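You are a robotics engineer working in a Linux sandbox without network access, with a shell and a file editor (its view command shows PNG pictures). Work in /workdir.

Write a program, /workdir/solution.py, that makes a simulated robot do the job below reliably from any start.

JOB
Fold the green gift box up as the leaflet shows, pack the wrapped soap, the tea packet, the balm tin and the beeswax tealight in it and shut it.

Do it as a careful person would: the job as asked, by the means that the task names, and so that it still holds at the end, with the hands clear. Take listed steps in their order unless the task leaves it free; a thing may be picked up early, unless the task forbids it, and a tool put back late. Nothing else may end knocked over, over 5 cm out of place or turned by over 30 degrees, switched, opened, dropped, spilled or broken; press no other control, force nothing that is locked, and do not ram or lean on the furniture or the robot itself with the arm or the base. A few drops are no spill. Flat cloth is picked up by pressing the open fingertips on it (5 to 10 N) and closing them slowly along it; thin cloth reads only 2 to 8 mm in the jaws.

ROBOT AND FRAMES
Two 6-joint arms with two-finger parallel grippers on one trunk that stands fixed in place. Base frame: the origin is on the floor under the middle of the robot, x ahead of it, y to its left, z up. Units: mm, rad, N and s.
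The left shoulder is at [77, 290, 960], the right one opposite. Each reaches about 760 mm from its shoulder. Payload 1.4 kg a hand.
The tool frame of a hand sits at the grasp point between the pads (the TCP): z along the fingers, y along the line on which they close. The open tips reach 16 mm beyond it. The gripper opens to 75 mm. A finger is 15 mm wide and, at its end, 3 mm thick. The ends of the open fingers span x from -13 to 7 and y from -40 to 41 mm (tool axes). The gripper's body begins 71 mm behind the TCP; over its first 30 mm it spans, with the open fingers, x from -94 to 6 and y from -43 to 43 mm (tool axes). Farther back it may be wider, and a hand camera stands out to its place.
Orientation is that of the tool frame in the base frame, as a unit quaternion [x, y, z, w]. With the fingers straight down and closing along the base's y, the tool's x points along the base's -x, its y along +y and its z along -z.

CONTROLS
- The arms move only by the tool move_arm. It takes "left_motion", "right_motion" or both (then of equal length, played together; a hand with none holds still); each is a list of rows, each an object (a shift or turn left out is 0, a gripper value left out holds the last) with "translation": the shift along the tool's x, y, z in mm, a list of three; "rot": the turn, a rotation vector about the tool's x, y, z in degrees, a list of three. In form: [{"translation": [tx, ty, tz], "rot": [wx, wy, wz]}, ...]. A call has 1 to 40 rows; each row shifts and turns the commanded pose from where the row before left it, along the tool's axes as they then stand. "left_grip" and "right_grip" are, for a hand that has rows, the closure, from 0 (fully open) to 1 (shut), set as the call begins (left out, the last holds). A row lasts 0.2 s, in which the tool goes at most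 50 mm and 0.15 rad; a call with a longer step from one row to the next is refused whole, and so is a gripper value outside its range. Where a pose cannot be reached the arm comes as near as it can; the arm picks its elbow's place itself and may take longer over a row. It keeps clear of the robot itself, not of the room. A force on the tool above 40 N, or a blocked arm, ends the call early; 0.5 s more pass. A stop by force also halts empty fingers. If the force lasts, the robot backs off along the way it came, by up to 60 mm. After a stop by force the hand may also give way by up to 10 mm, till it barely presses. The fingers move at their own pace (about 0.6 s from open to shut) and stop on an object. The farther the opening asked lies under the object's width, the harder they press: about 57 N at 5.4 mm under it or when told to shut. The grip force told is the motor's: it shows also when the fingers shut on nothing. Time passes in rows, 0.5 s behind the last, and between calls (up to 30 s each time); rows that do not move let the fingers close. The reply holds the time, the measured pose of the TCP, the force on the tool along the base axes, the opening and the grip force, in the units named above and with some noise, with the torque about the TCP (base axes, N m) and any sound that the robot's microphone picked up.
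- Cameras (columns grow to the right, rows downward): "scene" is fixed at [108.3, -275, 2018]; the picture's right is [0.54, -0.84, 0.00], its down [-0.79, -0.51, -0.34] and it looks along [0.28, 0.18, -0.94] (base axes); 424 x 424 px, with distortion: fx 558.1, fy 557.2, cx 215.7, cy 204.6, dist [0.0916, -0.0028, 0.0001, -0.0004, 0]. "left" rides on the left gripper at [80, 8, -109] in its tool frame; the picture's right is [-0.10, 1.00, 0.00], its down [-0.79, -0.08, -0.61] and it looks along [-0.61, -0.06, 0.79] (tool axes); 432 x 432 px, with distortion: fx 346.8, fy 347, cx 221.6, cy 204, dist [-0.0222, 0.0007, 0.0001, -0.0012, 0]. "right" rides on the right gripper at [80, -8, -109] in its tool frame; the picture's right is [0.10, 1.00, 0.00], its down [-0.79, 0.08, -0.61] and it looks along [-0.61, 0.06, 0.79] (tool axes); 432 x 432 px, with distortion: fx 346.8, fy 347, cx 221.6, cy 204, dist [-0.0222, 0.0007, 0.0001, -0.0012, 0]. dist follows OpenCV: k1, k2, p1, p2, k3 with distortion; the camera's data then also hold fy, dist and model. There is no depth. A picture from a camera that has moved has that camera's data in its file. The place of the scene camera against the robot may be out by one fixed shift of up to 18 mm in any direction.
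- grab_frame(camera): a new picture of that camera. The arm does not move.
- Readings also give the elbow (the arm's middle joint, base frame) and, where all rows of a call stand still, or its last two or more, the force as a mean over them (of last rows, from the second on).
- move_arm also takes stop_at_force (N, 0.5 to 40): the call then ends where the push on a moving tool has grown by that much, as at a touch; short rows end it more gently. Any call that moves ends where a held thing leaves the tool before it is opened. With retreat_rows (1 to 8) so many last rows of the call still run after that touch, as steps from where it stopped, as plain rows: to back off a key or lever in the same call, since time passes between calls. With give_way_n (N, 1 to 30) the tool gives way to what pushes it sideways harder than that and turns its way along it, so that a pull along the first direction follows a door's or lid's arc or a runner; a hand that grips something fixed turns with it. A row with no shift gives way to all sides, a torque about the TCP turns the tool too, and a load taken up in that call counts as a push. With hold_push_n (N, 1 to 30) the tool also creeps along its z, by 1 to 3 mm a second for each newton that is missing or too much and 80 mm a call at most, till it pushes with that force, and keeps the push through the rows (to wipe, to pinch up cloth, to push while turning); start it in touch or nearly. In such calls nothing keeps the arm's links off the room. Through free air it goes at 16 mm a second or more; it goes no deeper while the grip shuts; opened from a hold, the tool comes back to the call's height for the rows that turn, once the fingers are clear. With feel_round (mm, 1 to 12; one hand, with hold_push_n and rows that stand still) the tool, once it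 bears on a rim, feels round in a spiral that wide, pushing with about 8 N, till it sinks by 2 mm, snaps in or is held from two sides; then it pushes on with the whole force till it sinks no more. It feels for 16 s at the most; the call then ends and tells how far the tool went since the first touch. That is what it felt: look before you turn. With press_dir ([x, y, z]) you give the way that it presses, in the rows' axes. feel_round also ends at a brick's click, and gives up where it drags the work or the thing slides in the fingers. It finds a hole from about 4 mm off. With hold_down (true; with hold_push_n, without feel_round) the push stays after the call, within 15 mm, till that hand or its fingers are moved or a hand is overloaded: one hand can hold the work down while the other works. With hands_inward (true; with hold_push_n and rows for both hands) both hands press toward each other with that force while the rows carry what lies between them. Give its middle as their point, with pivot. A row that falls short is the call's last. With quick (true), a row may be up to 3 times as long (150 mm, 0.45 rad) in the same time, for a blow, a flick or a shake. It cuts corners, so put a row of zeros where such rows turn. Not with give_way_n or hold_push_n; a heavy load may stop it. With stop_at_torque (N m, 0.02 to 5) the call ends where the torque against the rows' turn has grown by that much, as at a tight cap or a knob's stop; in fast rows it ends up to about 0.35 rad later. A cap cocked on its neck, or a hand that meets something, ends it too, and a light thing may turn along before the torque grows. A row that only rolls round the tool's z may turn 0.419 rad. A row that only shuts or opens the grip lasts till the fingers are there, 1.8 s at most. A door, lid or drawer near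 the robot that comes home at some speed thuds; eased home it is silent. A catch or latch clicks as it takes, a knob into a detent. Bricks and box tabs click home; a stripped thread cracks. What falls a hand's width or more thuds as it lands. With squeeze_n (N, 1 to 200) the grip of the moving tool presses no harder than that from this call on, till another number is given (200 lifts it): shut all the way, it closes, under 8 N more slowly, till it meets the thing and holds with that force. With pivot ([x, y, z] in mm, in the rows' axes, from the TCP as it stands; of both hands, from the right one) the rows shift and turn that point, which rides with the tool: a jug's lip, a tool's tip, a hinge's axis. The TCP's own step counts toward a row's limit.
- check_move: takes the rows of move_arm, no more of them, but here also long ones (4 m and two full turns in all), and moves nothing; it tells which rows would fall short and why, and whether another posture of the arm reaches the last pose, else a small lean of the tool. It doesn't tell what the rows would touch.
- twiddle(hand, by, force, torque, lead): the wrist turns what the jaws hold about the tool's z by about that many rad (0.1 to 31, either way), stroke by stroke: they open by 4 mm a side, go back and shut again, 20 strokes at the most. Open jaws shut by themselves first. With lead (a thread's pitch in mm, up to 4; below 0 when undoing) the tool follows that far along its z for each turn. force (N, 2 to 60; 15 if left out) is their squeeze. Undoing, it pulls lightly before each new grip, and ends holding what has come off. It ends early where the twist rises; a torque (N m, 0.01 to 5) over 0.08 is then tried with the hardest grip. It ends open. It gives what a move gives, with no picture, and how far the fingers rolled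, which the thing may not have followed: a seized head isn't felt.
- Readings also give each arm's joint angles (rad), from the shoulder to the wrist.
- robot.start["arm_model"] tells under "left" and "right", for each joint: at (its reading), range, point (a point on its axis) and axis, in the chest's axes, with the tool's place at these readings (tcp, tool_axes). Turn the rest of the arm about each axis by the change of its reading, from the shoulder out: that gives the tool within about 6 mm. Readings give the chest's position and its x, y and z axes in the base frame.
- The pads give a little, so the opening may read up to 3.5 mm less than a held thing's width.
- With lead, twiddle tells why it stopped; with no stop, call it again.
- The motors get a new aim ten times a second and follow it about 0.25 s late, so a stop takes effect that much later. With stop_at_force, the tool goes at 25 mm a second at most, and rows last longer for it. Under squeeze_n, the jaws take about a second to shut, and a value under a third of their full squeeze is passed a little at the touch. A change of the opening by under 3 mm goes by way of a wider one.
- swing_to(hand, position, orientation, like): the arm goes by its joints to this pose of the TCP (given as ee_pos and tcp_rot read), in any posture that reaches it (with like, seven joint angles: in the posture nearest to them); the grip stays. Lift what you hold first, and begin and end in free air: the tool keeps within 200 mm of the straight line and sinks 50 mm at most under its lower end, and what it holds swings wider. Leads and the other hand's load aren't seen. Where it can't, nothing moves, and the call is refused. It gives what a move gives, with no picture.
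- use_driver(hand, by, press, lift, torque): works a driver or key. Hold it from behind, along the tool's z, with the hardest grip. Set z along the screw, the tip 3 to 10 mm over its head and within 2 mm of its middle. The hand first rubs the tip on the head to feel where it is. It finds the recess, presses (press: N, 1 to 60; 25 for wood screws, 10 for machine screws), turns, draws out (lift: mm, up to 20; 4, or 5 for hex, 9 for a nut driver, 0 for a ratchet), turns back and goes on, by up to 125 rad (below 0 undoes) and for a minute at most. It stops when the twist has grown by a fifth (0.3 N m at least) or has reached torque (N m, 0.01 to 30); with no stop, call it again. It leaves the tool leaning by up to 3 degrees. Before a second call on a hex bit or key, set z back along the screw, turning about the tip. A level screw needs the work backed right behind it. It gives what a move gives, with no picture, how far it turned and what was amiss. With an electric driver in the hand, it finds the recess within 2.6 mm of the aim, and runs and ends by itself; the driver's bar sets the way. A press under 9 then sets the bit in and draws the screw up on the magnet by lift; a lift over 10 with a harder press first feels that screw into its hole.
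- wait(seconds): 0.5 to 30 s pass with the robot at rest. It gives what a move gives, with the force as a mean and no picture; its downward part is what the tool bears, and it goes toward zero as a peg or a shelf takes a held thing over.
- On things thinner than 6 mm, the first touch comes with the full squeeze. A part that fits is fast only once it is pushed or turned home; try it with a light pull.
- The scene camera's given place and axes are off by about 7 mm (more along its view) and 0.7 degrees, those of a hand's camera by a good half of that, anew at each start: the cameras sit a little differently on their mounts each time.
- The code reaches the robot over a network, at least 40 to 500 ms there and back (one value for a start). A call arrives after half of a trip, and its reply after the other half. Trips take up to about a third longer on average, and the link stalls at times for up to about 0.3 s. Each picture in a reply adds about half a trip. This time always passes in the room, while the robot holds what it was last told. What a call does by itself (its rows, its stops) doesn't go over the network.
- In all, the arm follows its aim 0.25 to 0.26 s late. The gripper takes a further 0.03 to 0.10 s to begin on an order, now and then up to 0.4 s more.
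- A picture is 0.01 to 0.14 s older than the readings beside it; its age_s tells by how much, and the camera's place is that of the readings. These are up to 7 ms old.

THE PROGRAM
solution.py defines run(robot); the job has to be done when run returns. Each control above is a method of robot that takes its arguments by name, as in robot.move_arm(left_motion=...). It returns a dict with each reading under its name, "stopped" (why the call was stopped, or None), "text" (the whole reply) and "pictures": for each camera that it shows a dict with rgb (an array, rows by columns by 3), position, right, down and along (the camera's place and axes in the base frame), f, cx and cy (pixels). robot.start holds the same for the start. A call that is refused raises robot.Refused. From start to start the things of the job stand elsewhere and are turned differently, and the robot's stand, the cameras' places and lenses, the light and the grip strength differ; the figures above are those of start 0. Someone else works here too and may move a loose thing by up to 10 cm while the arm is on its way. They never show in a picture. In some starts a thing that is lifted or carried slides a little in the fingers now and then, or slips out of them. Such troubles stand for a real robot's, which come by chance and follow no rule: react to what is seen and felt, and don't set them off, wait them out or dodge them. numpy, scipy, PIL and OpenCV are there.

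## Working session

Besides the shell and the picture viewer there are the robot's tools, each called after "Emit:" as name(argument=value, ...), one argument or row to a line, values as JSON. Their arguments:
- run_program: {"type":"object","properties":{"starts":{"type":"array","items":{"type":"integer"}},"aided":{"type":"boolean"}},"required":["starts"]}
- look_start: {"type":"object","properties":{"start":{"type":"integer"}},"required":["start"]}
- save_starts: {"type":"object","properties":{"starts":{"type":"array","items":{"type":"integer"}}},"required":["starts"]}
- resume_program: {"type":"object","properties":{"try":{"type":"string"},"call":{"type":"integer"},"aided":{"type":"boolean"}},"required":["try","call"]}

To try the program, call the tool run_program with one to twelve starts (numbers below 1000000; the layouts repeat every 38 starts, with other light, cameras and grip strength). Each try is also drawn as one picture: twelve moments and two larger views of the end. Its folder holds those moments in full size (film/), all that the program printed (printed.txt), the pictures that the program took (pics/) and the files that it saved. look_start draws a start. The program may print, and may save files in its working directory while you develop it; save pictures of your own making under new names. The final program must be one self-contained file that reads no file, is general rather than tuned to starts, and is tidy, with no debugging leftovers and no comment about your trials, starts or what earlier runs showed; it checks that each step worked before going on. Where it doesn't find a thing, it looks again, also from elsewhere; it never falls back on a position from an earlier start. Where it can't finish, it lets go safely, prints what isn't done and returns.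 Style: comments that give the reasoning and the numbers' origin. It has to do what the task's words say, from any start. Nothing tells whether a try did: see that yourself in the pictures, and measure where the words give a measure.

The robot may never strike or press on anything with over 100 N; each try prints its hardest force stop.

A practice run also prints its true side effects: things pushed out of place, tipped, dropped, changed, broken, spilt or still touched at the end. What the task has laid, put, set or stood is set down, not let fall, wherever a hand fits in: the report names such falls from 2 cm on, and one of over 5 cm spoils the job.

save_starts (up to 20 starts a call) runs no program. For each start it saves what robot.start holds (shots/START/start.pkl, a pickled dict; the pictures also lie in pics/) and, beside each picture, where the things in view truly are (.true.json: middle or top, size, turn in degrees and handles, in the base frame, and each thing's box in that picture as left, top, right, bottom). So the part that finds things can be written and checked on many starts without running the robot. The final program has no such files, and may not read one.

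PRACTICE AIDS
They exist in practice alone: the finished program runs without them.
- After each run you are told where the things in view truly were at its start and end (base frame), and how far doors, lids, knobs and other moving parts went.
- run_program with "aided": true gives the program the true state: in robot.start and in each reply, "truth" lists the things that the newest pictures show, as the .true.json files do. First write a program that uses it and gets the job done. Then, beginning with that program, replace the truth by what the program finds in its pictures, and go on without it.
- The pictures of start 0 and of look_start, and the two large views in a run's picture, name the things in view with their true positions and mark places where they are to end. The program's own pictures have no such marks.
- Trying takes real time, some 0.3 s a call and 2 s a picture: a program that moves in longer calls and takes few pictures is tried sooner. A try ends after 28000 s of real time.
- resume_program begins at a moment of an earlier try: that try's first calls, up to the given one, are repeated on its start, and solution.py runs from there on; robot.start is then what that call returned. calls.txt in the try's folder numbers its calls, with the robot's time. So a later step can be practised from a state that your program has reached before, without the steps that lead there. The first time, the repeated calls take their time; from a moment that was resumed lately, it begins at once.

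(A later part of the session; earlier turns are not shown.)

Emit:
run_program(
  starts=[0],
  aided=true,
)

```text
start 0: the program ran to its end; ended at 8 s after 11 calls; force stops 0; side effects: none; picture: runs/003_start0/film.png
truly, at the start (base frame, mm): green gift box middle [480.0, -285.0, 731.0], turned 0.0 degrees; wrapped soap middle [619.0, 116.0, 739.0], turned 119.0 degrees; green gift box inside top [480.0, -283.0, 733.0], turned 0.0 degrees; tea packet middle [498.0, 197.0, 739.0], turned -25.0 degrees; balm tin middle [387.0, 161.0, 739.0], turned -88.0 degrees; beeswax tealight middle [537.0, 82.0, 738.0], turned -22.0 degrees; green gift box left back ear middle [368.0, -193.0, 731.0], turned to 0.0 degrees (shut 90.0, open 0.0); green gift box left lid wing middle [378.0, -101.0, 731.0], turned to 0.0 degrees (shut 90.0, open 0.0); green gift box left side middle [368.0, -286.0, 731.0], turned to -0.0 degrees (shut 90.0, open 0.0); green gift box lid flap middle [477.0, -19.0, 731.0], turned to 0.0 degrees (shut 90.0, open 0.0); mould tube middle [452.0, 370.0, 772.0], turned -90.0 degrees; green gift box back wall middle [479.0, -191.0, 731.0], turned to -0.0 degrees (shut 90.0, open 0.0); green gift box lid middle [478.0, -103.0, 731.0], turned to -0.0 degrees (shut 90.0, open 0.0); green gift box left front ear middle [369.0, -381.0, 731.0], turned to -0.0 degrees (shut 90.0, open 0.0); mould tube middle [537.0, 370.0, 772.0], turned -90.0 degrees; mould tube middle [452.0, 445.0, 772.0], turned -90.0 degrees
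truly, at the end (base frame, mm): green gift box middle [480.0, -285.0, 731.0], turned 0.0 degrees; wrapped soap middle [619.0, 116.0, 739.0], turned 119.0 degrees; tea packet middle [498.0, 197.0, 739.0], turned -25.0 degrees; balm tin middle [387.0, 161.0, 739.0], turned -88.0 degrees; beeswax tealight middle [537.0, 82.0, 738.0], turned -22.0 degrees; green gift box right side middle [591.0, -284.0, 731.0], turned to 0.0 degrees (shut 90.0, open 0.0); green gift box right front ear middle [591.0, -379.0, 731.0], turned to -0.0 degrees (shut 90.0, open 0.0); green gift box right back ear middle [590.0, -191.0, 731.0], turned to 0.0 degrees (shut 90.0, open 0.0); green gift box front wall middle [480.0, -379.0, 731.0], turned to -0.0 degrees (shut 90.0, open 0.0); green gift box wall top middle [481.0, -407.0, 731.0], turned to -0.0 degrees (shut 90.0, open 0.0); green gift box back wall middle [479.0, -191.0, 731.0], turned to -0.0 degrees (shut 90.0, open 0.0); green gift box inner wall middle [481.0, -434.0, 731.0], turned to -0.0 degrees (shut 90.0, open 0.0); green gift box right lid wing middle [578.0, -99.0, 731.0], turned to 0.0 degrees (shut 90.0, open 0.0); green gift box left side middle [368.0, -286.0, 731.0], turned to -0.0 degrees (shut 90.0, open 0.0); box leaflet middle [795.0, -125.0, 863.0], turned -94.0 degrees; green gift box left front ear middle [369.0, -381.0, 731.0], turned to -0.0 degrees (shut 90.0, open 0.0)
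truly, parts that move: green gift box left back ear turns from 90 (shut) to 0 (open) degrees: 0 at the start, 0 to 0 on the way, 0 at the end; green gift box left lid wing turns from 90 (shut) to 0 (open) degrees: 0 at the start, 0 to 0 on the way, 0 at the end; green gift box left side turns from 90 (shut) to 0 (open) degrees: -0 at the start, -0 to -0 on the way, -0 at the end; green gift box lid flap turns from 90 (shut) to 0 (open) degrees: 0 at the start, 0 to 0 on the way, 0 at the end; green gift box back wall turns from 90 (shut) to 0 (open) degrees: -0 at the start, -0 to -0 on the way, -0 at the end; green gift box lid turns from 90 (shut) to 0 (open) degrees: -0 at the start, -0 to -0 on the way, -0 at the end; green gift box left front ear turns from 90 (shut) to 0 (open) degrees: -0 at the start, -0 to -0 on the way, -0 at the end; green gift box right back ear turns from 90 (shut) to 0 (open) degrees: 0 at the start, 0 to 0 on the way, 0 at the end
 1150] it found no way there; nothing moved
refused [440, -330, 1050] it found no way there; nothing moved
refused [440, -130, 1050] it found no way there; nothing moved
[ 517.21759069 -199.93123886  992.13961609] t: 2.9
left_ee_pos: [306.3, 138.6, 961.5]
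left_tcp_rot: [0.004, 1.0, 0.002, 0.006]
left_force: [-0.1, -0.9, 0.5]
left_torque: [0.02, 0.01, 0.0]
left_opening: 75.2
left_grip_force: 0.1
left_joint angles: [0.513, 0.223, 0.0, 1.648, 1.26, 1.581, 0.504]
left_elbow: [127.0, 261.7, 1217.5]
right_ee_pos: [506.0, -201.8, 986.7]
right_tcp_rot: [0.061, 0.981, 0.014, 0.181]
right_force: [-4.8, -2.9, -3.9]
right_torque: [0.16, 0.11, -0.04]
right_opening: 75.4
right_grip_force: 0.1
right_joint angles: [0.213, 0.572, 0.0, 1.061, 1.15, 1.641, 0.325]
right_elbow: [217.6, -268.3, 1181.9]
chest position: [0.1, -0.1, 960.0]
chest axes: [[1.0, 0.0, 0.0], [0.0, 1.0, 0.0001], [0.0, -0.0001, 1.0]]
refused [480, -100, 1030] it found no way there; nothing moved
refused [480, -200, 1030] it found no way there; nothing moved
[ 599.7867094  -299.93123886  966.78497392] t: 5.8
left_ee_pos: [306.3, 138.5, 961.5]
left_tcp_rot: [0.004, 1.0, 0.002, 0.006]
left_force: [0.9, 0.2, -0.6]
left_torque: [0.02, -0.01, 0.02]
left_opening: 75.2
left_grip_force: 0.0
left_joint angles: [0.513, 0.223, 0.0, 1.648, 1.26, 1.581, 0.504]
left_elbow: [127.0, 261.7, 1217.5]
right_ee_pos: [607.5, -309.1, 974.0]
right_tcp_rot: [0.068, 0.968, 0.001, 0.243]
right_force: [-4.1, -0.8, -1.7]
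right_torque: [-0.01, -0.09, -0.08]
right_opening: 75.4
right_grip_force: 0.0
right_joint angles: [-0.019, 1.025, 0.0, 0.337, 1.29, 1.592, 0.115]
right_elbow: [305.2, -305.3, 1095.4]
chest position: [-0.0, 0.0, 960.0]
chest axes: [[1.0, -0.0001, 0.0], [0.0001, 1.0, 0.0], [0.0, 0.0, 1.0]]
t: 7.3
left_ee_pos: [306.3, 138.6, 961.5]
left_tcp_rot: [0.004, 1.0, 0.002, 0.006]
left_force: [0.8, 0.1, -1.0]
left_torque: [0.02, 0.0, -0.01]
left_opening: 75.2
left_grip_force: 0.0
left_joint angles: [0.513, 0.223, 0.0, 1.648, 1.26, 1.581, 0.504]
left_elbow: [127.0, 261.7, 1217.5]
right_ee_pos: [594.1, -304.9, 956.2]
right_tcp_rot: [0.059, 0.978, 0.004, 0.201]
right_force: [-0.2, -0.7, -1.9]
right_torque: [-0.06, -0.05, -0.03]
right_opening: 75.4
right_grip_force: 0.1
right_joint angles: [-0.014, 1.084, 0.0, 0.272, 1.381, 1.58, 0.103]
right_elbow: [310.8, -304.1, 1083.4]
right joints allow a turn about the tool's z of: [1.92, -2.094]
chest position: [-0.0, 0.0, 960.0]
chest axes: [[1.0, 0.0, 0.0], [0.0, 1.0, 0.0], [0.0, 0.0, 1.0]]
```

```bash
cd /workdir; ls runs runs/003_start0 runs/003_start0/*/; cat runs/003_start0/calls.txt; cat > mont.py <<'E'
import sys
from PIL import Image, ImageDraw
def mont(files,out,cols=3,scale=1.0,rot=0):
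    ims=[]
    for f in files:
        im=Image.open(f).convert('RGB')
        if rot: im=im.rotate(rot)
        im=im.resize((int(im.width*scale),int(im.height*scale)),Image.LANCZOS)
        ImageDraw.Draw(im).text((3,3),'/'.join(f.split('/')[-1:]),fill=(255,255,0))
        ims.append(im)
    w=max(i.width for i in ims);h=max(i.height for i in ims)
    W=Image.new('RGB',(w*min(cols,len(ims)),h*((len(ims)+cols-1)//cols)))
    for k,i in enumerate(ims): W.paste(i,((k%cols)*w,(k//cols)*h))
    W.save(out)
if __name__=='__main__':
    mont(sys.argv[4:],sys.argv[1],int(sys.argv[2]),float(sys.argv[3]))
E
python3 mont.py /tmp/a.png 3 1.3 runs/003_start0/pics/*.png
```

```text
runs:
003_start0

runs/003_start0:
calls.txt
film
film.png
pics
printed.txt
solution.py

runs/003_start0/film/:
00_0s.png
01_0s.png
02_1s.png
03_1s.png
04_1s.png
05_1s.png
06_6s.png
07_6s.png
08_6s.png
09_6s.png
10_8s.png
11_8s.png

runs/003_start0/pics/:
000_left.json
000_left.png
000_right.json
000_right.png
000_scene.json
000_scene.png
002_scene.json
002_scene.png
006_right.json
006_right.png
011_right.json
011_right.png
1 0.6 s grab_frame
2 2.9 s swing_to
3 3.3 s grab_frame
4 5.8 s swing_to
5 6.1 s grab_frame
6 7.3 s move_arm
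```

View /tmp/a.png

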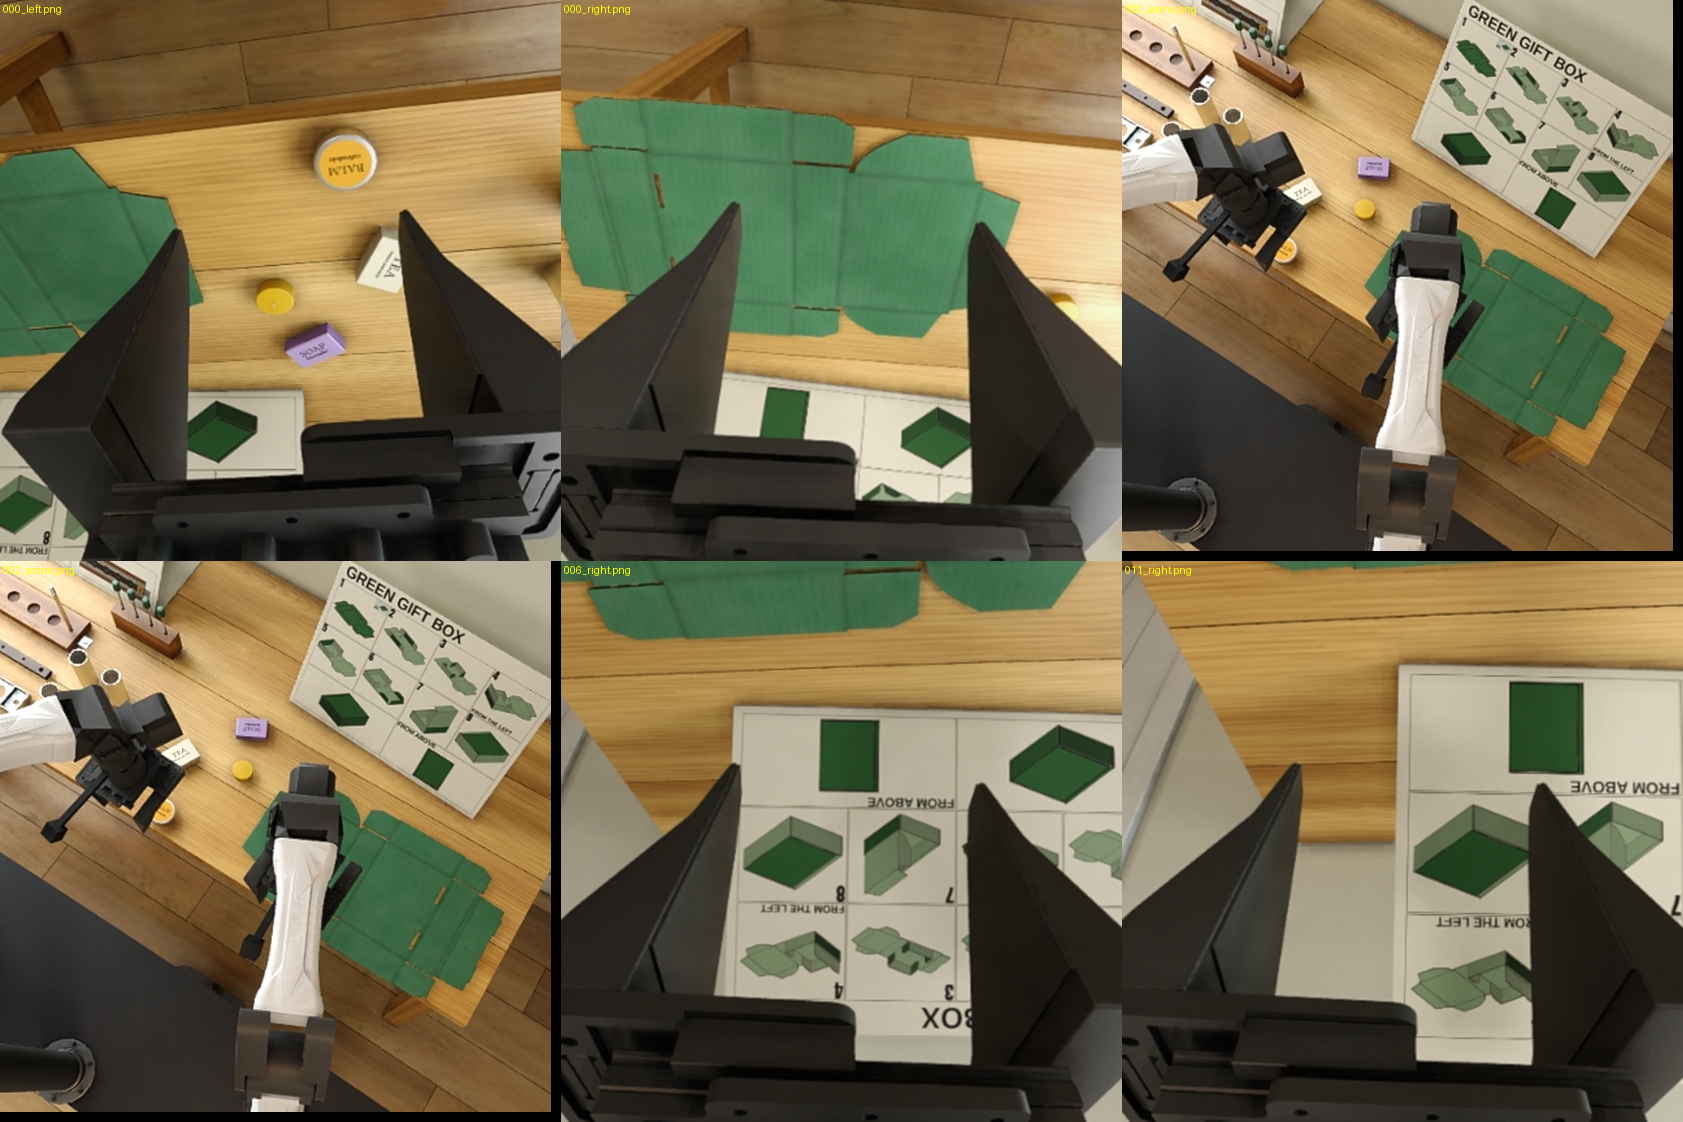

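```bash
mkdir -p /workdir/dev; cd /workdir; cat > dev/kin.py <<'E'
import numpy as np
from scipy.spatial.transform import Rotation as Rot

def unit(v):
    v=np.asarray(v,float); return v/np.linalg.norm(v)
def rotv(v):
    v=np.asarray(v,float); a=np.linalg.norm(v)
    if a<1e-12: return np.eye(3)
    x,y,z=v/a
    K=np.array([[0,-z,y],[z,0,-x],[-y,x,0]])
    return np.eye(3)+np.sin(a)*K+(1-np.cos(a))*K@K
def logR(R): return Rot.from_matrix(R).as_rotvec()
def ortho(M):
    u,_,v=np.linalg.svd(M); return u@v
JI=[0,1,3,4,5,6]
class Arm:
    def __init__(s,start,hand):
        m=start['arm_model'][hand]; s.hand=hand
        s.at=np.array(m['at'])[JI]; s.rng=np.array(m['range'])[JI]
        o=np.array(start['chest position'],float)
        s.pt=np.array(m['point'])[JI]+o
        s.ax=np.array([unit(a) for a in np.array(m['axis'])[JI]])
        s.p0=np.array(m['tcp'])+o; s.R0=ortho(np.array(m['tool_axes']).T)
    def fk(s,q,full=False):
        R=np.eye(3);t=np.zeros(3);P=[];A=[]
        for i in range(6):
            P.append(R@s.pt[i]+t);A.append(R@s.ax[i])
            Ri=rotv(s.ax[i]*(q[i]-s.at[i]))
            t=t+R@(s.pt[i]-Ri@s.pt[i]);R=R@Ri
        p=R@s.p0+t;R=R@s.R0
        if full: return p,R,np.array(P),np.array(A)
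        return p,R
    def jac(s,q):
        p,R,P,A=s.fk(q,True)
        return p,R,np.vstack([np.cross(A,p-P).T,A.T])
    def ik(s,p,R,q0=None,it=60):
        q=np.array(s.at if q0 is None else q0,float)
        W=np.array([1,1,1,200,200,200.])
        for _ in range(it):
            pp,RR,J=s.jac(q)
            e=np.r_[p-pp,logR(R@RR.T)]*W
            if np.abs(e).max()<0.05: break
            J=J*W[:,None]
            d=np.linalg.solve(J.T@J+25*np.eye(6),J.T@e)
            d*=min(1,0.4/np.abs(d).max())
            q=np.clip(q+d,s.rng[:,0],s.rng[:,1])
        return q,np.abs(e).max()
def tool_R(z,x):
    z=unit(z);x=np.array(x,float);x=unit(x-z*(x@z))
    return np.column_stack([x,np.cross(z,x),z])
E
cat > /tmp/t.py <<'E'
import sys;sys.path.insert(0,'dev')
from kin import *
import pickle
np.set_printoptions(precision=2,suppress=True,linewidth=200)
for st in [0,1,5,27]:
  d=pickle.load(open(f'shots/{st}/start.pkl','rb'))
  for h in ['left','right']:
    a=Arm(d,h)
    p,R,P,A=a.fk(np.array([0,0,np.pi/2,np.pi/2,np.pi/2,0]),True)
    print(h,p,R.ravel());print(P.ravel(),A.ravel())
d=pickle.load(open(f'shots/0/start.pkl','rb'))
a=Arm(d,'right')
print(a.fk(np.array([0.213, 0.572, 1.061, 1.15, 1.641, 0.325])))
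print(a.fk(np.array([-0.014, 1.084,  0.272, 1.381, 1.58, 0.103])))
E
python3 /tmp/t.py
```

```text
left [ 280.97  300.03 1043.72] [-1.  0.  0.  0.  1.  0. -0.  0. -1.]
[  60.    300.    919.1    80.02  299.94  960.     79.97  299.95 1223.98  324.94  299.96 1283.98  364.5   299.93 1210.03  325.04  299.96 1174.67] [ 0.  0. -1.  0.  1.  0.  0.  1. -0.  0.  1.  0.  1. -0.  0. -0. -0.  1.]
right [ 281.05 -300.01 1043.74] [-1. -0. -0. -0.  1. -0.  0. -0. -1.]
[  60.   -300.    919.1    79.95 -299.98  960.     80.02 -300.02 1223.97  325.04 -299.98 1284.01  364.47 -299.93 1209.96  324.98 -299.95 1174.7 ] [ 0.  0.  1. -0.  1.  0. -0.  1. -0. -0.  1.  0. -1. -0.  0. -0. -0. -1.]
left [ 280.9   300.09 1043.74] [-1. -0.  0. -0.  1.  0. -0.  0. -1.]
[  59.9   300.1   919.1    79.87  300.11  960.     79.92  300.04 1223.99  324.81  300.09 1284.06  364.33  300.11 1210.04  324.89  300.12 1174.75] [ 0.  0. -1.  0.  1.  0.  0.  1. -0.  0.  1.  0.  1. -0.  0. -0.  0.  1.]
right [ 280.93 -299.89 1043.69] [-1.  0. -0.  0.  1. -0.  0. -0. -1.]
[  59.9  -299.9   919.1    79.92 -299.85  960.     79.9  -299.86 1223.96  324.88 -299.83 1284.    364.38 -299.83 1209.99  324.91 -299.87 1174.7 ] [ 0.  0.  1. -0.  1.  0. -0.  1. -0. -0.  1. -0. -1. -0. -0.  0. -0. -1.]
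left [ 280.84  300.01 1043.79] [-1.  0. -0.  0.  1. -0.  0. -0. -1.]
[  59.8   300.    919.2    79.79  300.01  960.1    79.78  300.   1224.09  324.81  299.99 1284.1   364.34  300.01 1210.06  324.83  299.95 1174.8 ] [ 0.  0. -1.  0.  1.  0.  0.  1.  0.  0.  1.  0.  1. -0. -0.  0.  0.  1.]
right [ 280.84 -300.03 1043.8 ] [-1.  0.  0.  0.  1. -0. -0. -0. -1.]
[  59.8  -300.    919.2    79.8  -299.94  960.1    79.82 -299.97 1224.13  324.84 -300.02 1284.07  364.35 -300.03 1210.08  324.79 -300.01 1174.76] [ 0.  0.  1.  0.  1.  0.  0.  1. -0.  0.  1. -0. -1.  0.  0.  0.  0. -1.]
left [ 281.07  299.89 1043.77] [-1.  0. -0.  0.  1.  0.  0.  0. -1.]
[  60.1   299.9   919.2    80.05  299.9   960.1    80.15  299.89 1224.13  325.13  299.9  1284.03  364.6   299.9  1210.1   325.13  299.87 1174.73] [ 0.  0. -1.  0.  1.  0.  0.  1.  0.  0.  1. -0.  1. -0. -0.  0. -0.  1.]
right [ 281.14 -300.13 1043.82] [-1.  0.  0.  0.  1.  0. -0.  0. -1.]
[  60.1  -300.1   919.2    80.1  -300.14  960.1    80.05 -300.07 1224.09  325.06 -300.12 1284.1   364.6  -300.12 1210.09  325.14 -300.13 1174.8 ] [ 0.  0.  1.  0.  1.  0.  0.  1.  0.  0.  1.  0. -1. -0. -0.  0.  0. -1.]
(array([ 505.83, -201.17,  986.44]), array([[-0.93,  0.12,  0.36],
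       [ 0.13,  0.99,  0.01],
       [-0.35,  0.05, -0.93]]))
(array([ 594.23, -304.46,  956.17]), array([[-0.91,  0.11,  0.39],
       [ 0.12,  0.99, -0.01],
       [-0.39,  0.03, -0.92]]))
```

```bash
cd /workdir; cat > dev/kin.py <<'E'
import numpy as np
from scipy.spatial.transform import Rotation as Rot

def unit(v):
    v=np.asarray(v,float); return v/np.linalg.norm(v)
def rotv(v):
    v=np.asarray(v,float); a=np.linalg.norm(v)
    if a<1e-12: return np.eye(3)
    x,y,z=v/a
    K=np.array([[0,-z,y],[z,0,-x],[-y,x,0]])
    return np.eye(3)+np.sin(a)*K+(1-np.cos(a))*K@K
def Rx(a): return rotv([a,0,0])
def Ry(a): return rotv([0,a,0])
def Rz(a): return rotv([0,0,a])
def logR(R): return Rot.from_matrix(R).as_rotvec()
def ortho(M):
    u,_,v=np.linalg.svd(M); return u@v
def tool_R(z,x):
    z=unit(z);x=np.array(x,float);x=unit(x-z*(x@z))
    return np.column_stack([x,np.cross(z,x),z])
D=np.pi/180
JI=[0,1,3,4,5,6]
SIDE={'left':1.0,'right':-1.0}
QMIN=np.array([-2.583,-1.536,0.24,-1.536,0.035,-2.059]);QMAX=np.array([3.019,2.059,3.054,1.536,3.107,2.059])
L1,L2,A2=264.0,np.hypot(245,60),np.arctan2(245,60)-np.pi/2
def fk(hand,q,full=False):
    s=SIDE[hand]
    b=np.array([60,300*s,960.]);R0=Rz(-s*q[0]);y=R0[:,1]
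    d=lambda a:R0@np.array([np.sin(a),0,np.cos(a)])
    p1=b+20*R0[:,0];p2=p1+L1*d(q[1]);p3=p2+L2*d(q[1]+q[2]+A2)
    a=q[1]+q[2]+q[3];w=p3+74*d(a)
    R=R0@Ry(a);ax5=-s*R[:,0]
    R=R@Rx(-s*(q[4]-np.pi/2));ax6=-s*R[:,2]
    R=R@Rz(-s*q[5])
    p=w+R@[44,0,166.3]
    if full: return p,R,np.array([b,p1,p2,p3,w,w]),np.array([[0,0,-s],y,y,y,ax5,ax6])
    return p,R
def jac(hand,q):
    p,R,P,A=fk(hand,q,True)
    return np.vstack([np.cross(A,p-P).T,A.T])
def ik(hand,p,R):
    """returns q, margin (rad; negative when out of reach)"""
    s=SIDE[hand]
    w=np.asarray(p)-R@[44,0,166.3]-[60,300*s,960.]
    yaw=np.arctan2(w[1],w[0]);M=Rz(-yaw)@R
    z=M[:,2];e=np.arcsin(np.clip(-z[1],-1,1));a=np.arctan2(z[0],z[2])%(2*np.pi)
    N=Rx(-e)@Ry(-a)@M;roll=np.arctan2(N[1,0],N[0,0])
    r=np.hypot(w[0],w[1])-20-74*np.sin(a);h=w[2]-74*np.cos(a)
    L=np.hypot(r,h);c=(L*L-L1*L1-L2*L2)/(2*L1*L2)
    el=np.arccos(np.clip(c,-1,1))
    q1=np.arctan2(r,h)-np.arctan2(L2*np.sin(el),L1+L2*np.cos(el))
    q=np.array([-s*yaw,q1,el-A2,a-q1-el+A2,np.pi/2-s*e,-s*roll])
    m=min((q-QMIN).min(),(QMAX-q).min())
    if c>1: m=min(m,(L1+L2-L)/100)
    return q,m
E
cat > /tmp/t.py <<'E'
import sys;sys.path.insert(0,'dev')
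from kin import *
import pickle
np.set_printoptions(precision=3,suppress=True,linewidth=200)
for st in [0,1,5,27]:
  d=pickle.load(open(f'shots/{st}/start.pkl','rb'))
  for h in ['left','right']:
    q=np.array(d[h+'_joint angles'])[JI]
    p,R=fk(h,q)
    print(p-d[h+'_ee_pos'],logR(R.T@Rot.from_quat(d[h+'_tcp_rot']).as_matrix()),ik(h,p,R)[0]-q)
q=np.array([0.213, 0.572, 1.061, 1.15, 1.941, 0.325])
for h in SIDE:
    p,R=fk(h,q);print(p,ik(h,p,R))
# reach of tool on table for pitch
for pit in [0,15,30,45,60,75]:
  for z in [733,785,850]:
    ok=[r for r in range(100,800,5) if ik('right',[60+r,-300,z],Ry(np.pi-pit*D))[1]>0.1]
    print(pit,z,ok[0],ok[-1])
E
python3 /tmp/t.py
```

```text
[-0.116 -0.178 -0.001] [ 0.001  0.    -0.003] [ 0. -0.  0. -0.  0.  0.]
[-0.233  0.204  0.166] [0.001 0.001 0.001] [-0. -0.  0. -0.  0. -0.]
[ 0.025 -0.43  -0.009] [ 0.001 -0.001  0.   ] [ 0.  0. -0.  0.  0.  0.]
[-0.016  0.113 -0.059] [ 0.    -0.     0.001] [ 0.  0.  0. -0.  0.  0.]
[ 0.555 -0.015  0.216] [-0.     0.     0.001] [-0.  0. -0.  0.  0. -0.]
[ 0.201 -0.039 -0.021] [-0.001 -0.001 -0.002] [-0.  0.  0. -0.  0.  0.]
[ 0.115 -0.141 -0.167] [0.001 0.    0.001] [-0. -0.  0.  0.  0. -0.]
[-0.351 -0.026  0.024] [-0.     0.001  0.002] [ 0.  0.  0. -0.  0.  0.]
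[513.968 249.974 992.771] (array([0.213, 0.572, 1.061, 1.15 , 1.941, 0.325]), np.float64(0.386000000000001))
[ 513.968 -249.974  992.771] (array([0.213, 0.572, 1.061, 1.15 , 1.941, 0.325]), np.float64(0.386000000000001))
0 733 100 490
0 785 100 485
0 850 100 465
15 733 150 555
15 785 130 550
15 850 100 535
30 733 215 615
30 785 200 610
30 850 100 600
45 733 270 670
45 785 270 670
45 850 225 665
60 733 365 715
60 785 320 720
60 850 310 715
75 733 500 740
75 785 465 750
75 850 370 755
```

```bash
cd /workdir; cat > dev/cam.py <<'E'
import cv2
class Cam:
    def __init__(s,pic):
        s.rgb=pic.get('rgb'); s.p=np.array(pic['position'],float)
        s.R=ortho(np.column_stack([pic['right'],pic['down'],pic['along']]))
        s.f=np.array([pic['f'],pic.get('fy',pic['f'])]); s.c=np.array([pic['cx'],pic['cy']])
        s.dist=np.array(pic.get('dist',[0]*5),float)
    def px_cam(s,X):
        z=np.maximum(X[...,2],1e-3); x=X[...,0]/z; y=X[...,1]/z
        k1,k2,p1,p2,k3=s.dist; r2=np.minimum(x*x+y*y,2.0); g=1+r2*(k1+r2*(k2+r2*k3))
        return np.stack([x*g+2*p1*x*y+p2*(r2+2*x*x),y*g+p1*(r2+2*y*y)+2*p2*x*y],-1)*s.f+s.c
    def px(s,P): return s.px_cam((np.asarray(P,float)-s.p)@s.R)
    def ray(s,uv):
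        uv=np.asarray(uv,float)
        K=np.array([[s.f[0],0,s.c[0]],[0,s.f[1],s.c[1]],[0,0,1]])
        n=cv2.undistortPoints(uv.reshape(-1,1,2),K,s.dist).reshape(uv.shape)
        return np.concatenate([n,np.ones(uv.shape[:-1]+(1,))],-1)@s.R.T
    def on_plane(s,uv,z):
        d=s.ray(uv); return s.p+d*((z-s.p[2])/d[...,2:3])
E
cat > dev/off.py <<'E'
import sys,json,glob,pickle,os
from PIL import Image
exec(open('/workdir/dev/kin.py').read());exec(open('/workdir/dev/cam.py').read())
np.set_printoptions(precision=2,suppress=True,linewidth=200)
def loadpic(f):
    d=json.load(open(f.replace('.png','.json')));d['rgb']=np.array(Image.open(f).convert('RGB'));return d
def topview(c,x0=100,x1=900,y0=-700,y1=600,res=2.,z=731):
    xs=np.arange(x1,x0,-res);ys=np.arange(y1,y0,-res)
    P=np.stack(np.broadcast_arrays(xs[:,None],ys[None,:],z),-1)
    uv=c.px(P).astype(np.float32)
    return cv2.remap(c.rgb,uv[...,0],uv[...,1],cv2.INTER_LINEAR)
def grid(ims,cols,out):
    h=max(i.shape[0] for i in ims);w=max(i.shape[1] for i in ims)
    W=np.zeros((h*((len(ims)+cols-1)//cols),w*cols,3),np.uint8)
    for k,i in enumerate(ims): W[(k//cols)*h:(k//cols)*h+i.shape[0],(k%cols)*w:(k%cols)*w+i.shape[1]]=i
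    Image.fromarray(W).save(out)
E
cat > /tmp/t.py <<'E'
exec(open('dev/off.py').read())
ims=[]
for i in range(38):
    c=Cam(loadpic(f'shots/{i}/pics/000_scene.png'))
    r=4.
    im=topview(c,0,900,-750,650,r)
    for y in (300,-300):
        cv2.circle(im,(int((650-y)/r),int((900-60)/r)),int(490/r),(255,0,0),1)
        cv2.circle(im,(int((650-y)/r),int((900-60)/r)),int(615/r),(0,0,255),1)
    cv2.putText(im,str(i),(3,20),0,0.7,(255,255,0),2)
    ims.append(im)
grid(ims[:20],5,'/tmp/a.png');grid(ims[20:],5,'/tmp/b.png')
E
python3 /tmp/t.py
```

```text
(no output)
```

View /tmp/a.png

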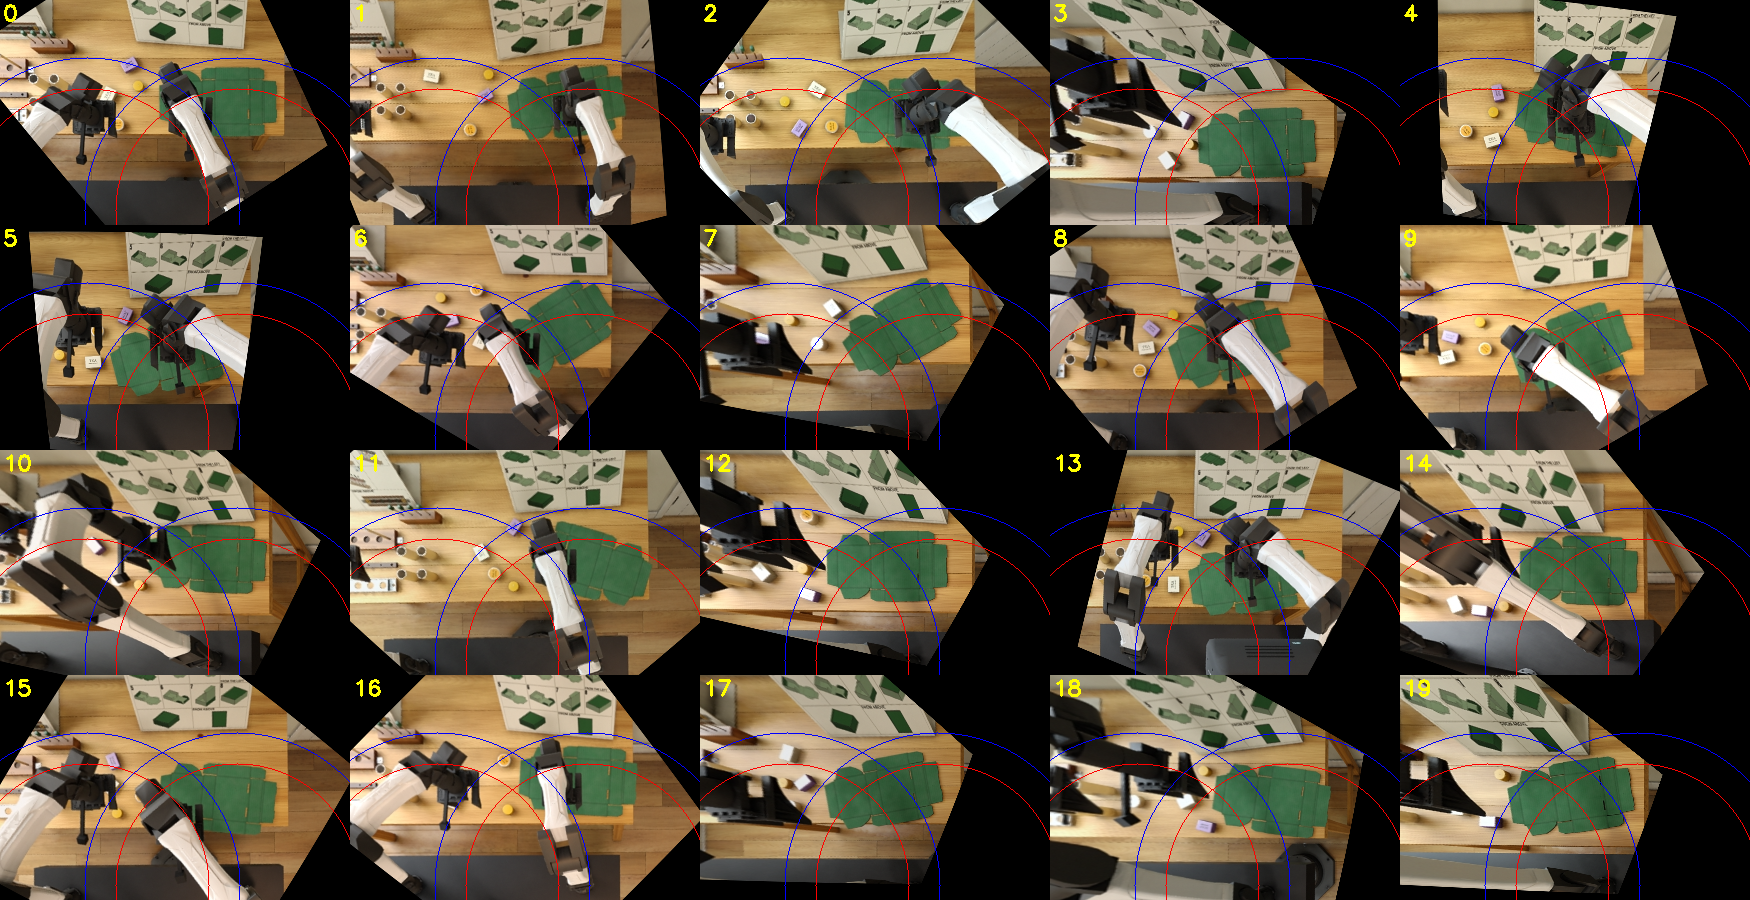

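View /tmp/b.png

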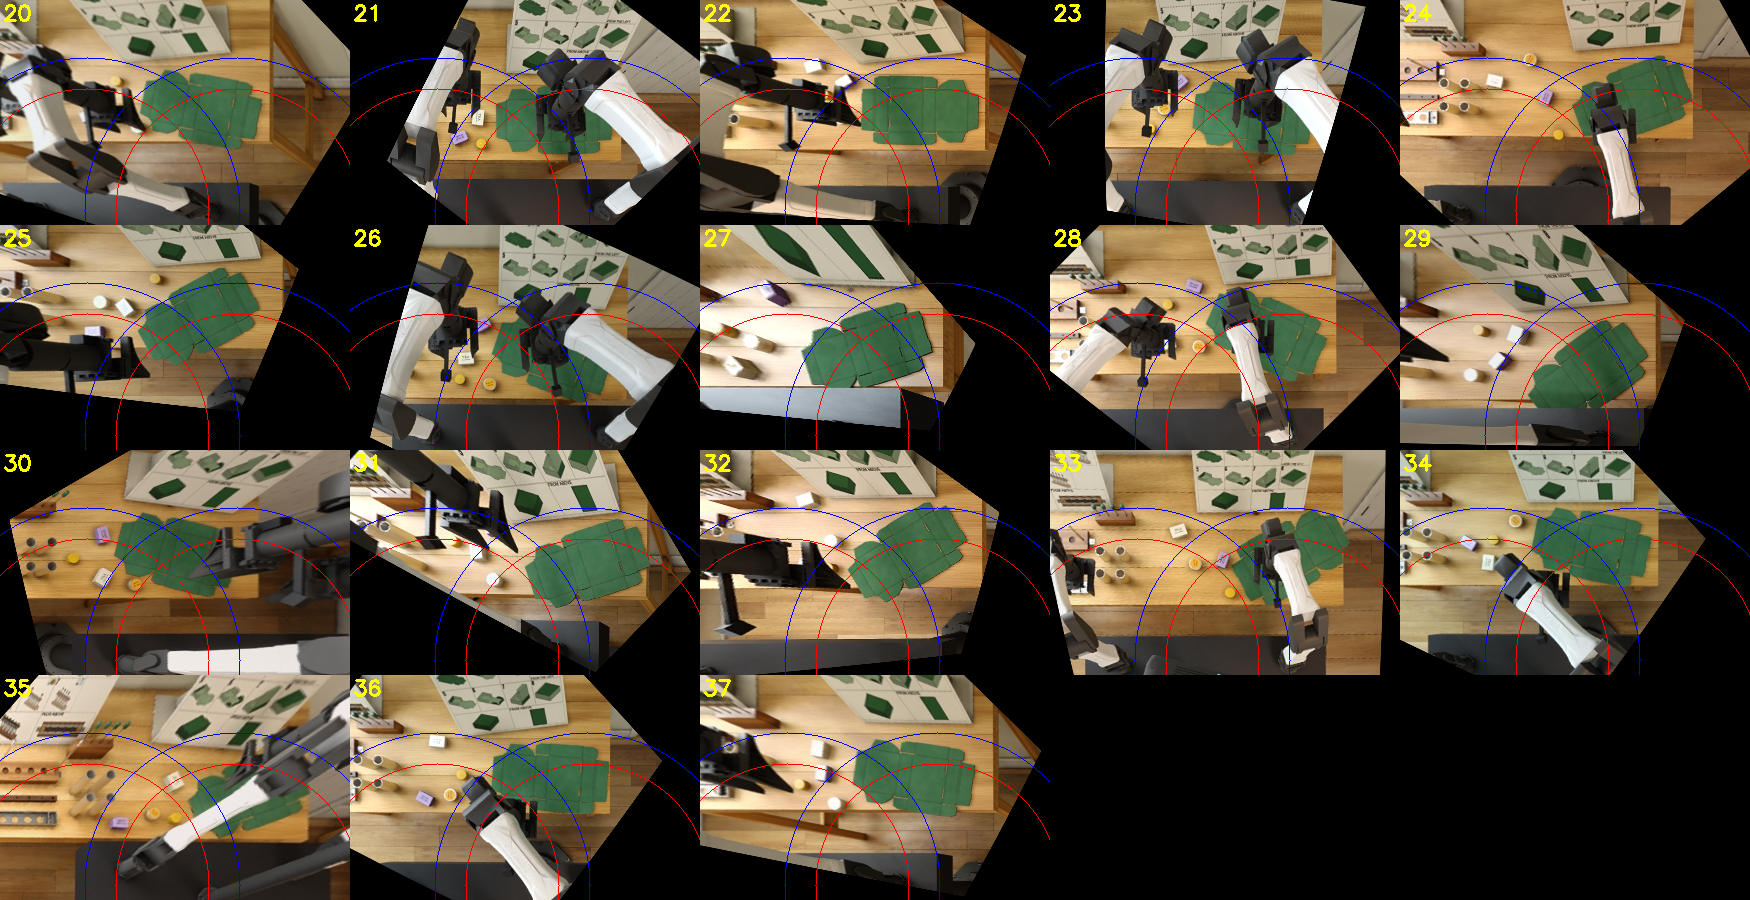

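```bash
cd /workdir; cat > dev/bot0.py <<'E'
import pickle,time
np.set_printoptions(precision=1,suppress=True,linewidth=200)
HANDS=('left','right')
class Bot:
    def __init__(s,robot):
        s.robot=robot; s.r=robot.start; s.log=[]
        s.cmd={h:s.pose(h) for h in HANDS}
    def pose(s,h): return np.array(s.r[h+'_ee_pos']),Rot.from_quat(s.r[h+'_tcp_rot']).as_matrix()
    def q(s,h): return np.array(s.r[h+'_joint angles'])[JI]
    def take(s,r,tag=''):
        if 'left_ee_pos' in r: s.r=r
        s.log.append(dict(tag=tag,r={k:v for k,v in r.items() if k!='pictures'},pics=r.get('pictures'),cmd=dict(s.cmd)))
        return r
    def rows(s,h,poses):
        p,R=s.cmd[h];out=[]
        for pn,Rn in poses:
            out.append({'translation':(R.T@(pn-p)).tolist(),'rot':(logR(R.T@Rn)/D).tolist()});p,R=np.array(pn,float),Rn
        s.cmd[h]=(p,R);return out
    def line(s,h,p,R=None,step=40,n=None):
        p0,R0=s.cmd[h];R=R0 if R is None else R;p=np.array(p,float);w=logR(R0.T@R)
        n=n or int(max(1,np.ceil(np.linalg.norm(p-p0)/step),np.ceil(np.linalg.norm(w)/0.14)))
        return [(p0+(p-p0)*k/n,R0@rotv(w*k/n)) for k in range(1,n+1)]
    def play(s,paths,grip=None,**kw):
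        n=max(len(v) for v in paths.values())
        a={h+'_motion':s.rows(h,v+[v[-1]]*(n-len(v))) for h,v in paths.items()}
        for h,g in (grip or {}).items(): a[h+'_grip']=g
        return s.take(s.robot.move_arm(**a,**kw),'move')
    def go(s,h,p,R=None,step=40,g=None,**kw):
        return s.play({h:s.line(h,p,R,step)},None if g is None else {h:g},**kw)
    def grab(s,c): return s.take(s.robot.grab_frame(camera=c),'grab '+c)
    def rep(s,h,tag=''):
        p,R=s.pose(h);pc,Rc=s.cmd[h]
        print(tag,h,'t',s.r['t'],'cmd',pc,'err',p-pc,logR(R@Rc.T)/D,'dq(mrad)',np.round(1000*(s.q(h)-ik(h,pc,Rc)[0])).astype(int),'F',s.r[h+'_force'],s.r['stopped'] or '')
    def save(s): pickle.dump(s.log,open('log.pkl','wb'))
def down(pitch=0,yaw=0,roll=0):
    return Rz(yaw*D)@Ry(np.pi-pitch*D)@Rz(roll*D)
E
cat > mk.sh <<'E'
#!/bin/bash
# usage: mk.sh file...   concatenates dev files into solution.py
cd /workdir; : > solution.py; for f in "$@"; do cat dev/$f.py >> solution.py; echo >> solution.py; done; python3 -m py_compile solution.py
E
chmod +x mk.sh
cat > dev/e1.py <<'E'
def run(robot):
    b=Bot(robot);h='right'
    b.go(h,b.cmd[h][0]);b.rep(h,'zero');print(b.r['text'], list(b.r.keys()))
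    b.go(h,[380,-200,900],down());b.rep(h)
    for k in range(3): b.go(h,[380,-200,900]);b.rep(h,'same')
    b.take(robot.wait(seconds=3));b.rep(h,'wait')
    for ax in range(3):
        for d in [2,4,6,8,12,16,12,8,4,0,-4,-8,0]:
            p=np.array([380,-200,900.]);p[ax]+=d
            b.go(h,p);b.rep(h)
    for p,R in [([420,-150,920],down(-20)),([380,-250,900],down(-25,0)),([400,-50,900],down(-25,30)),([400,-150,860],down(-30,0)),([400,-250,860],down(-30,0)),([400,-50,860],down(-30,0)),([330,-50,860],down(-30,0)),([480,-50,1000],down(15,10)),([480,-150,1000],down(15,10))]:
        print(ik(h,p,R)[1])
        b.go(h,p,R);b.rep(h);b.grab(h)
    b.save()
E
./mk.sh kin cam bot0 e1
```

```text
(no output)
```

Emit:
run_program(
  starts=[19],
  aided=true,
)

```text
start 19: the program ran to its end; ended at 65 s after 63 calls; force stops 0; side effects: none; picture: runs/004_start19/film.png
truly, at the start (base frame, mm): green gift box middle [396.0, -121.0, 731.0], turned 9.0 degrees; wrapped soap middle [287.0, 224.0, 739.0], turned -91.0 degrees; green gift box inside top [395.0, -120.0, 733.0], turned 9.0 degrees; tea packet middle [340.0, 333.0, 739.0], turned -2.0 degrees; balm tin middle [415.0, 407.0, 739.0], turned -110.0 degrees; beeswax tealight middle [462.0, 180.0, 738.0], turned -125.0 degrees; green gift box left back ear middle [272.0, -47.0, 731.0], turned to 0.0 degrees (shut 90.0, open 0.0); green gift box left lid wing middle [268.0, 46.0, 731.0], turned to 0.0 degrees (shut 90.0, open 0.0); green gift box lid flap middle [354.0, 142.0, 731.0], turned to 0.0 degrees (shut 90.0, open 0.0); green gift box back wall middle [381.0, -29.0, 731.0], turned to -0.0 degrees (shut 90.0, open 0.0); green gift box lid middle [367.0, 59.0, 731.0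], turned to -0.0 degrees (shut 90.0, open 0.0); green gift box left side middle [286.0, -139.0, 731.0], turned to 0.0 degrees (shut 90.0, open 0.0); green gift box right lid wing middle [466.0, 77.0, 731.0], turned to 0.0 degrees (shut 90.0, open 0.0); green gift box left front ear middle [301.0, -232.0, 731.0], turned to -0.0 degrees (shut 90.0, open 0.0); green gift box right back ear middle [491.0, -12.0, 731.0], turned to 0.0 degrees (shut 90.0, open 0.0); mould tube middle [302.0, 520.0, 772.0], turned -90.0 degrees
truly, at the end (base frame, mm): green gift box middle [396.0, -121.0, 731.0], turned 9.0 degrees; wrapped soap middle [287.0, 224.0, 739.0], turned -91.0 degrees; green gift box inside top [395.0, -120.0, 733.0], turned 9.0 degrees; tea packet middle [340.0, 333.0, 739.0], turned -2.0 degrees; balm tin middle [415.0, 407.0, 739.0], turned -110.0 degrees; beeswax tealight middle [462.0, 180.0, 738.0], turned -125.0 degrees; green gift box lid flap middle [354.0, 142.0, 731.0], turned to 0.0 degrees (shut 90.0, open 0.0); green gift box inner wall middle [419.0, -269.0, 731.0], turned to -0.0 degrees (shut 90.0, open 0.0); green gift box wall top middle [415.0, -242.0, 731.0], turned to -0.0 degrees (shut 90.0, open 0.0); green gift box front wall middle [410.0, -214.0, 731.0], turned to -0.0 degrees (shut 90.0, open 0.0); green gift box lid middle [367.0, 59.0, 731.0], turned to -0.0 degrees (shut 90.0, open 0.0); green gift box right front ear middle [520.0, -198.0, 731.0], turned to -0.0 degrees (shut 90.0, open 0.0); green gift box right lid wing middle [466.0, 77.0, 731.0], turned to 0.0 degrees (shut 90.0, open 0.0); green gift box left front ear middle [301.0, -232.0, 731.0], turned to -0.0 degrees (shut 90.0, open 0.0); green gift box left lid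 wing middle [268.0, 46.0, 731.0], turned to 0.0 degrees (shut 90.0, open 0.0); mould tube middle [302.0, 520.0, 772.0], turned -90.0 degrees
truly, parts that move: green gift box left back ear turns from 90 (shut) to 0 (open) degrees: 0 at the start, 0 to 0 on the way, 0 at the end; green gift box left lid wing turns from 90 (shut) to 0 (open) degrees: 0 at the start, 0 to 0 on the way, 0 at the end; green gift box lid flap turns from 90 (shut) to 0 (open) degrees: 0 at the start, 0 to 0 on the way, 0 at the end; green gift box back wall turns from 90 (shut) to 0 (open) degrees: -0 at the start, -0 to -0 on the way, -0 at the end; green gift box lid turns from 90 (shut) to 0 (open) degrees: -0 at the start, -0 to -0 on the way, -0 at the end; green gift box left side turns from 90 (shut) to 0 (open) degrees: 0 at the start, 0 to 0 on the way, 0 at the end; green gift box right lid wing turns from 90 (shut) to 0 (open) degrees: 0 at the start, 0 to 0 on the way, 0 at the end; green gift box left front ear turns from 90 (shut) to 0 (open) degrees: -0 at the start, -0 to -0 on the way, -0 at the end
 [ 380. -200.  916.] err [-2.1 -3.3 -8.8] [-0.   1.1 -0.2] dq(mrad) [-10  14  20 -15  -4  -6] F [-1.6, -0.9, -1.8] 
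 right t 41.9 cmd [ 380. -200.  912.] err [-2.3 -3.3 -4.7] [-0.1  1.1 -0.2] dq(mrad) [-8  9  8  1 -4 -6] F [-0.3, -1.2, -0.8] 
 right t 42.8 cmd [ 380. -200.  908.] err [-2.  -3.  -0.8] [-0.   1.  -0.2] dq(mrad) [-8  6 -3 15 -4 -6] F [2.7, -0.2, 0.2] 
 right t 43.8 cmd [ 380. -200.  904.] err [ 1.1 -2.2  2.5] [ 0.2  0.3 -0.1] dq(mrad) [ -8   3 -15  15  -4  -6] F [3.2, -0.1, 1.2] 
 right t 44.8 cmd [ 380. -200.  900.] err [ 1.  -2.   3.6] [ 0.2  0.1 -0.1] dq(mrad) [ -8  -1 -14  14  -4  -6] F [2.9, 0.3, 1.6] 
 right t 45.8 cmd [ 380. -200.  896.] err [ 1.7 -1.5  5.3] [ 0.2 -0.2 -0.1] dq(mrad) [ -8  -5 -16  17  -4  -6] F [2.1, -0.9, 1.2] 
 right t 46.8 cmd [ 380. -200.  892.] err [ 1.3 -1.6  5.7] [ 0.2 -0.3 -0.1] dq(mrad) [ -8  -8 -13  15  -4  -4] F [2.1, 0.0, 1.3] 
 right t 47.7 cmd [ 380. -200.  900.] err [ 1.5 -1.6 -2.3] [ 0.2 -0.3 -0.1] dq(mrad) [ -8  -1   7 -14  -4  -6] F [-1.5, -0.8, -0.7] 
-0.4143092091161513
 right t 49.1 cmd [ 420. -150.  920.] err [ -9.2 -20.7  -2.5] [-0.1 -9.1  0.8] dq(mrad) [ -18 -398  692 -442   56  -19] F [-5.1, -2.1, -0.7] 
-0.07402026032272513
 right t 50.9 cmd [ 380. -250.  900.] err [-12.9 -13.1 -14.9] [-0.3 -4.6 -2. ] dq(mrad) [ -32 -131  244 -193   12    8] F [4.8, -0.3, 0.3] 
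-0.4805802656933822
 right t 52.9 cmd [400. -50. 900.] err [ -21.4 -104.7   -6.8] [  2.3  -7.4 -12.9] dq(mrad) [-206 -500  874 -506   18   27] F [-7.0, -4.3, -1.6] 
-0.2869546995715302
 right t 54.9 cmd [ 400. -150.  860.] err [ -42.9 -108.3  -15.5] [ -0.4  -4.8 -11.6] dq(mrad) [-267 -442  854 -486   48  -50] F [5.4, -1.5, -0.6] 
-0.15567299350872688
 right t 56.6 cmd [ 400. -250.  860.] err [-63.8 -95.5 -19.1] [  1.   -5.1 -15.4] dq(mrad) [-310 -339  656 -406    0  -45] F [5.9, -1.6, -1.7] 
-0.4264273439882227
 right t 59.0 cmd [400. -50. 860.] err [ -12.9 -108.    -6.9] [  1.5  -9.2 -11.2] dq(mrad) [-228 -545  983 -594   45  -17] F [-5.7, -0.5, -0.3] 
-0.07210644245645192
 right t 60.6 cmd [330. -50. 860.] err [-20.7 -94.9 -17.7] [ -0.6  -4.8 -11.9] dq(mrad) [-213 -357  683 -398   46   13] F [4.8, 1.2, 0.2] 
-0.16021253994634663
 right t 63.2 cmd [ 480.  -50. 1000.] err [ -45.5 -122.8  -14.7] [  0.7  -3.6 -13.9] dq(mrad) [-202 -657 1142 -545   23   33] F [-0.1, 0.7, -2.1] 
0.1444928208289924
 right t 64.9 cmd [ 480. -150. 1000.] err [ -57.9 -122.9   -7.8] [ -0.3  -5.6 -15.4] dq(mrad) [-256 -498  766 -361   28    6] F [5.0, 0.9, 2.2]
```

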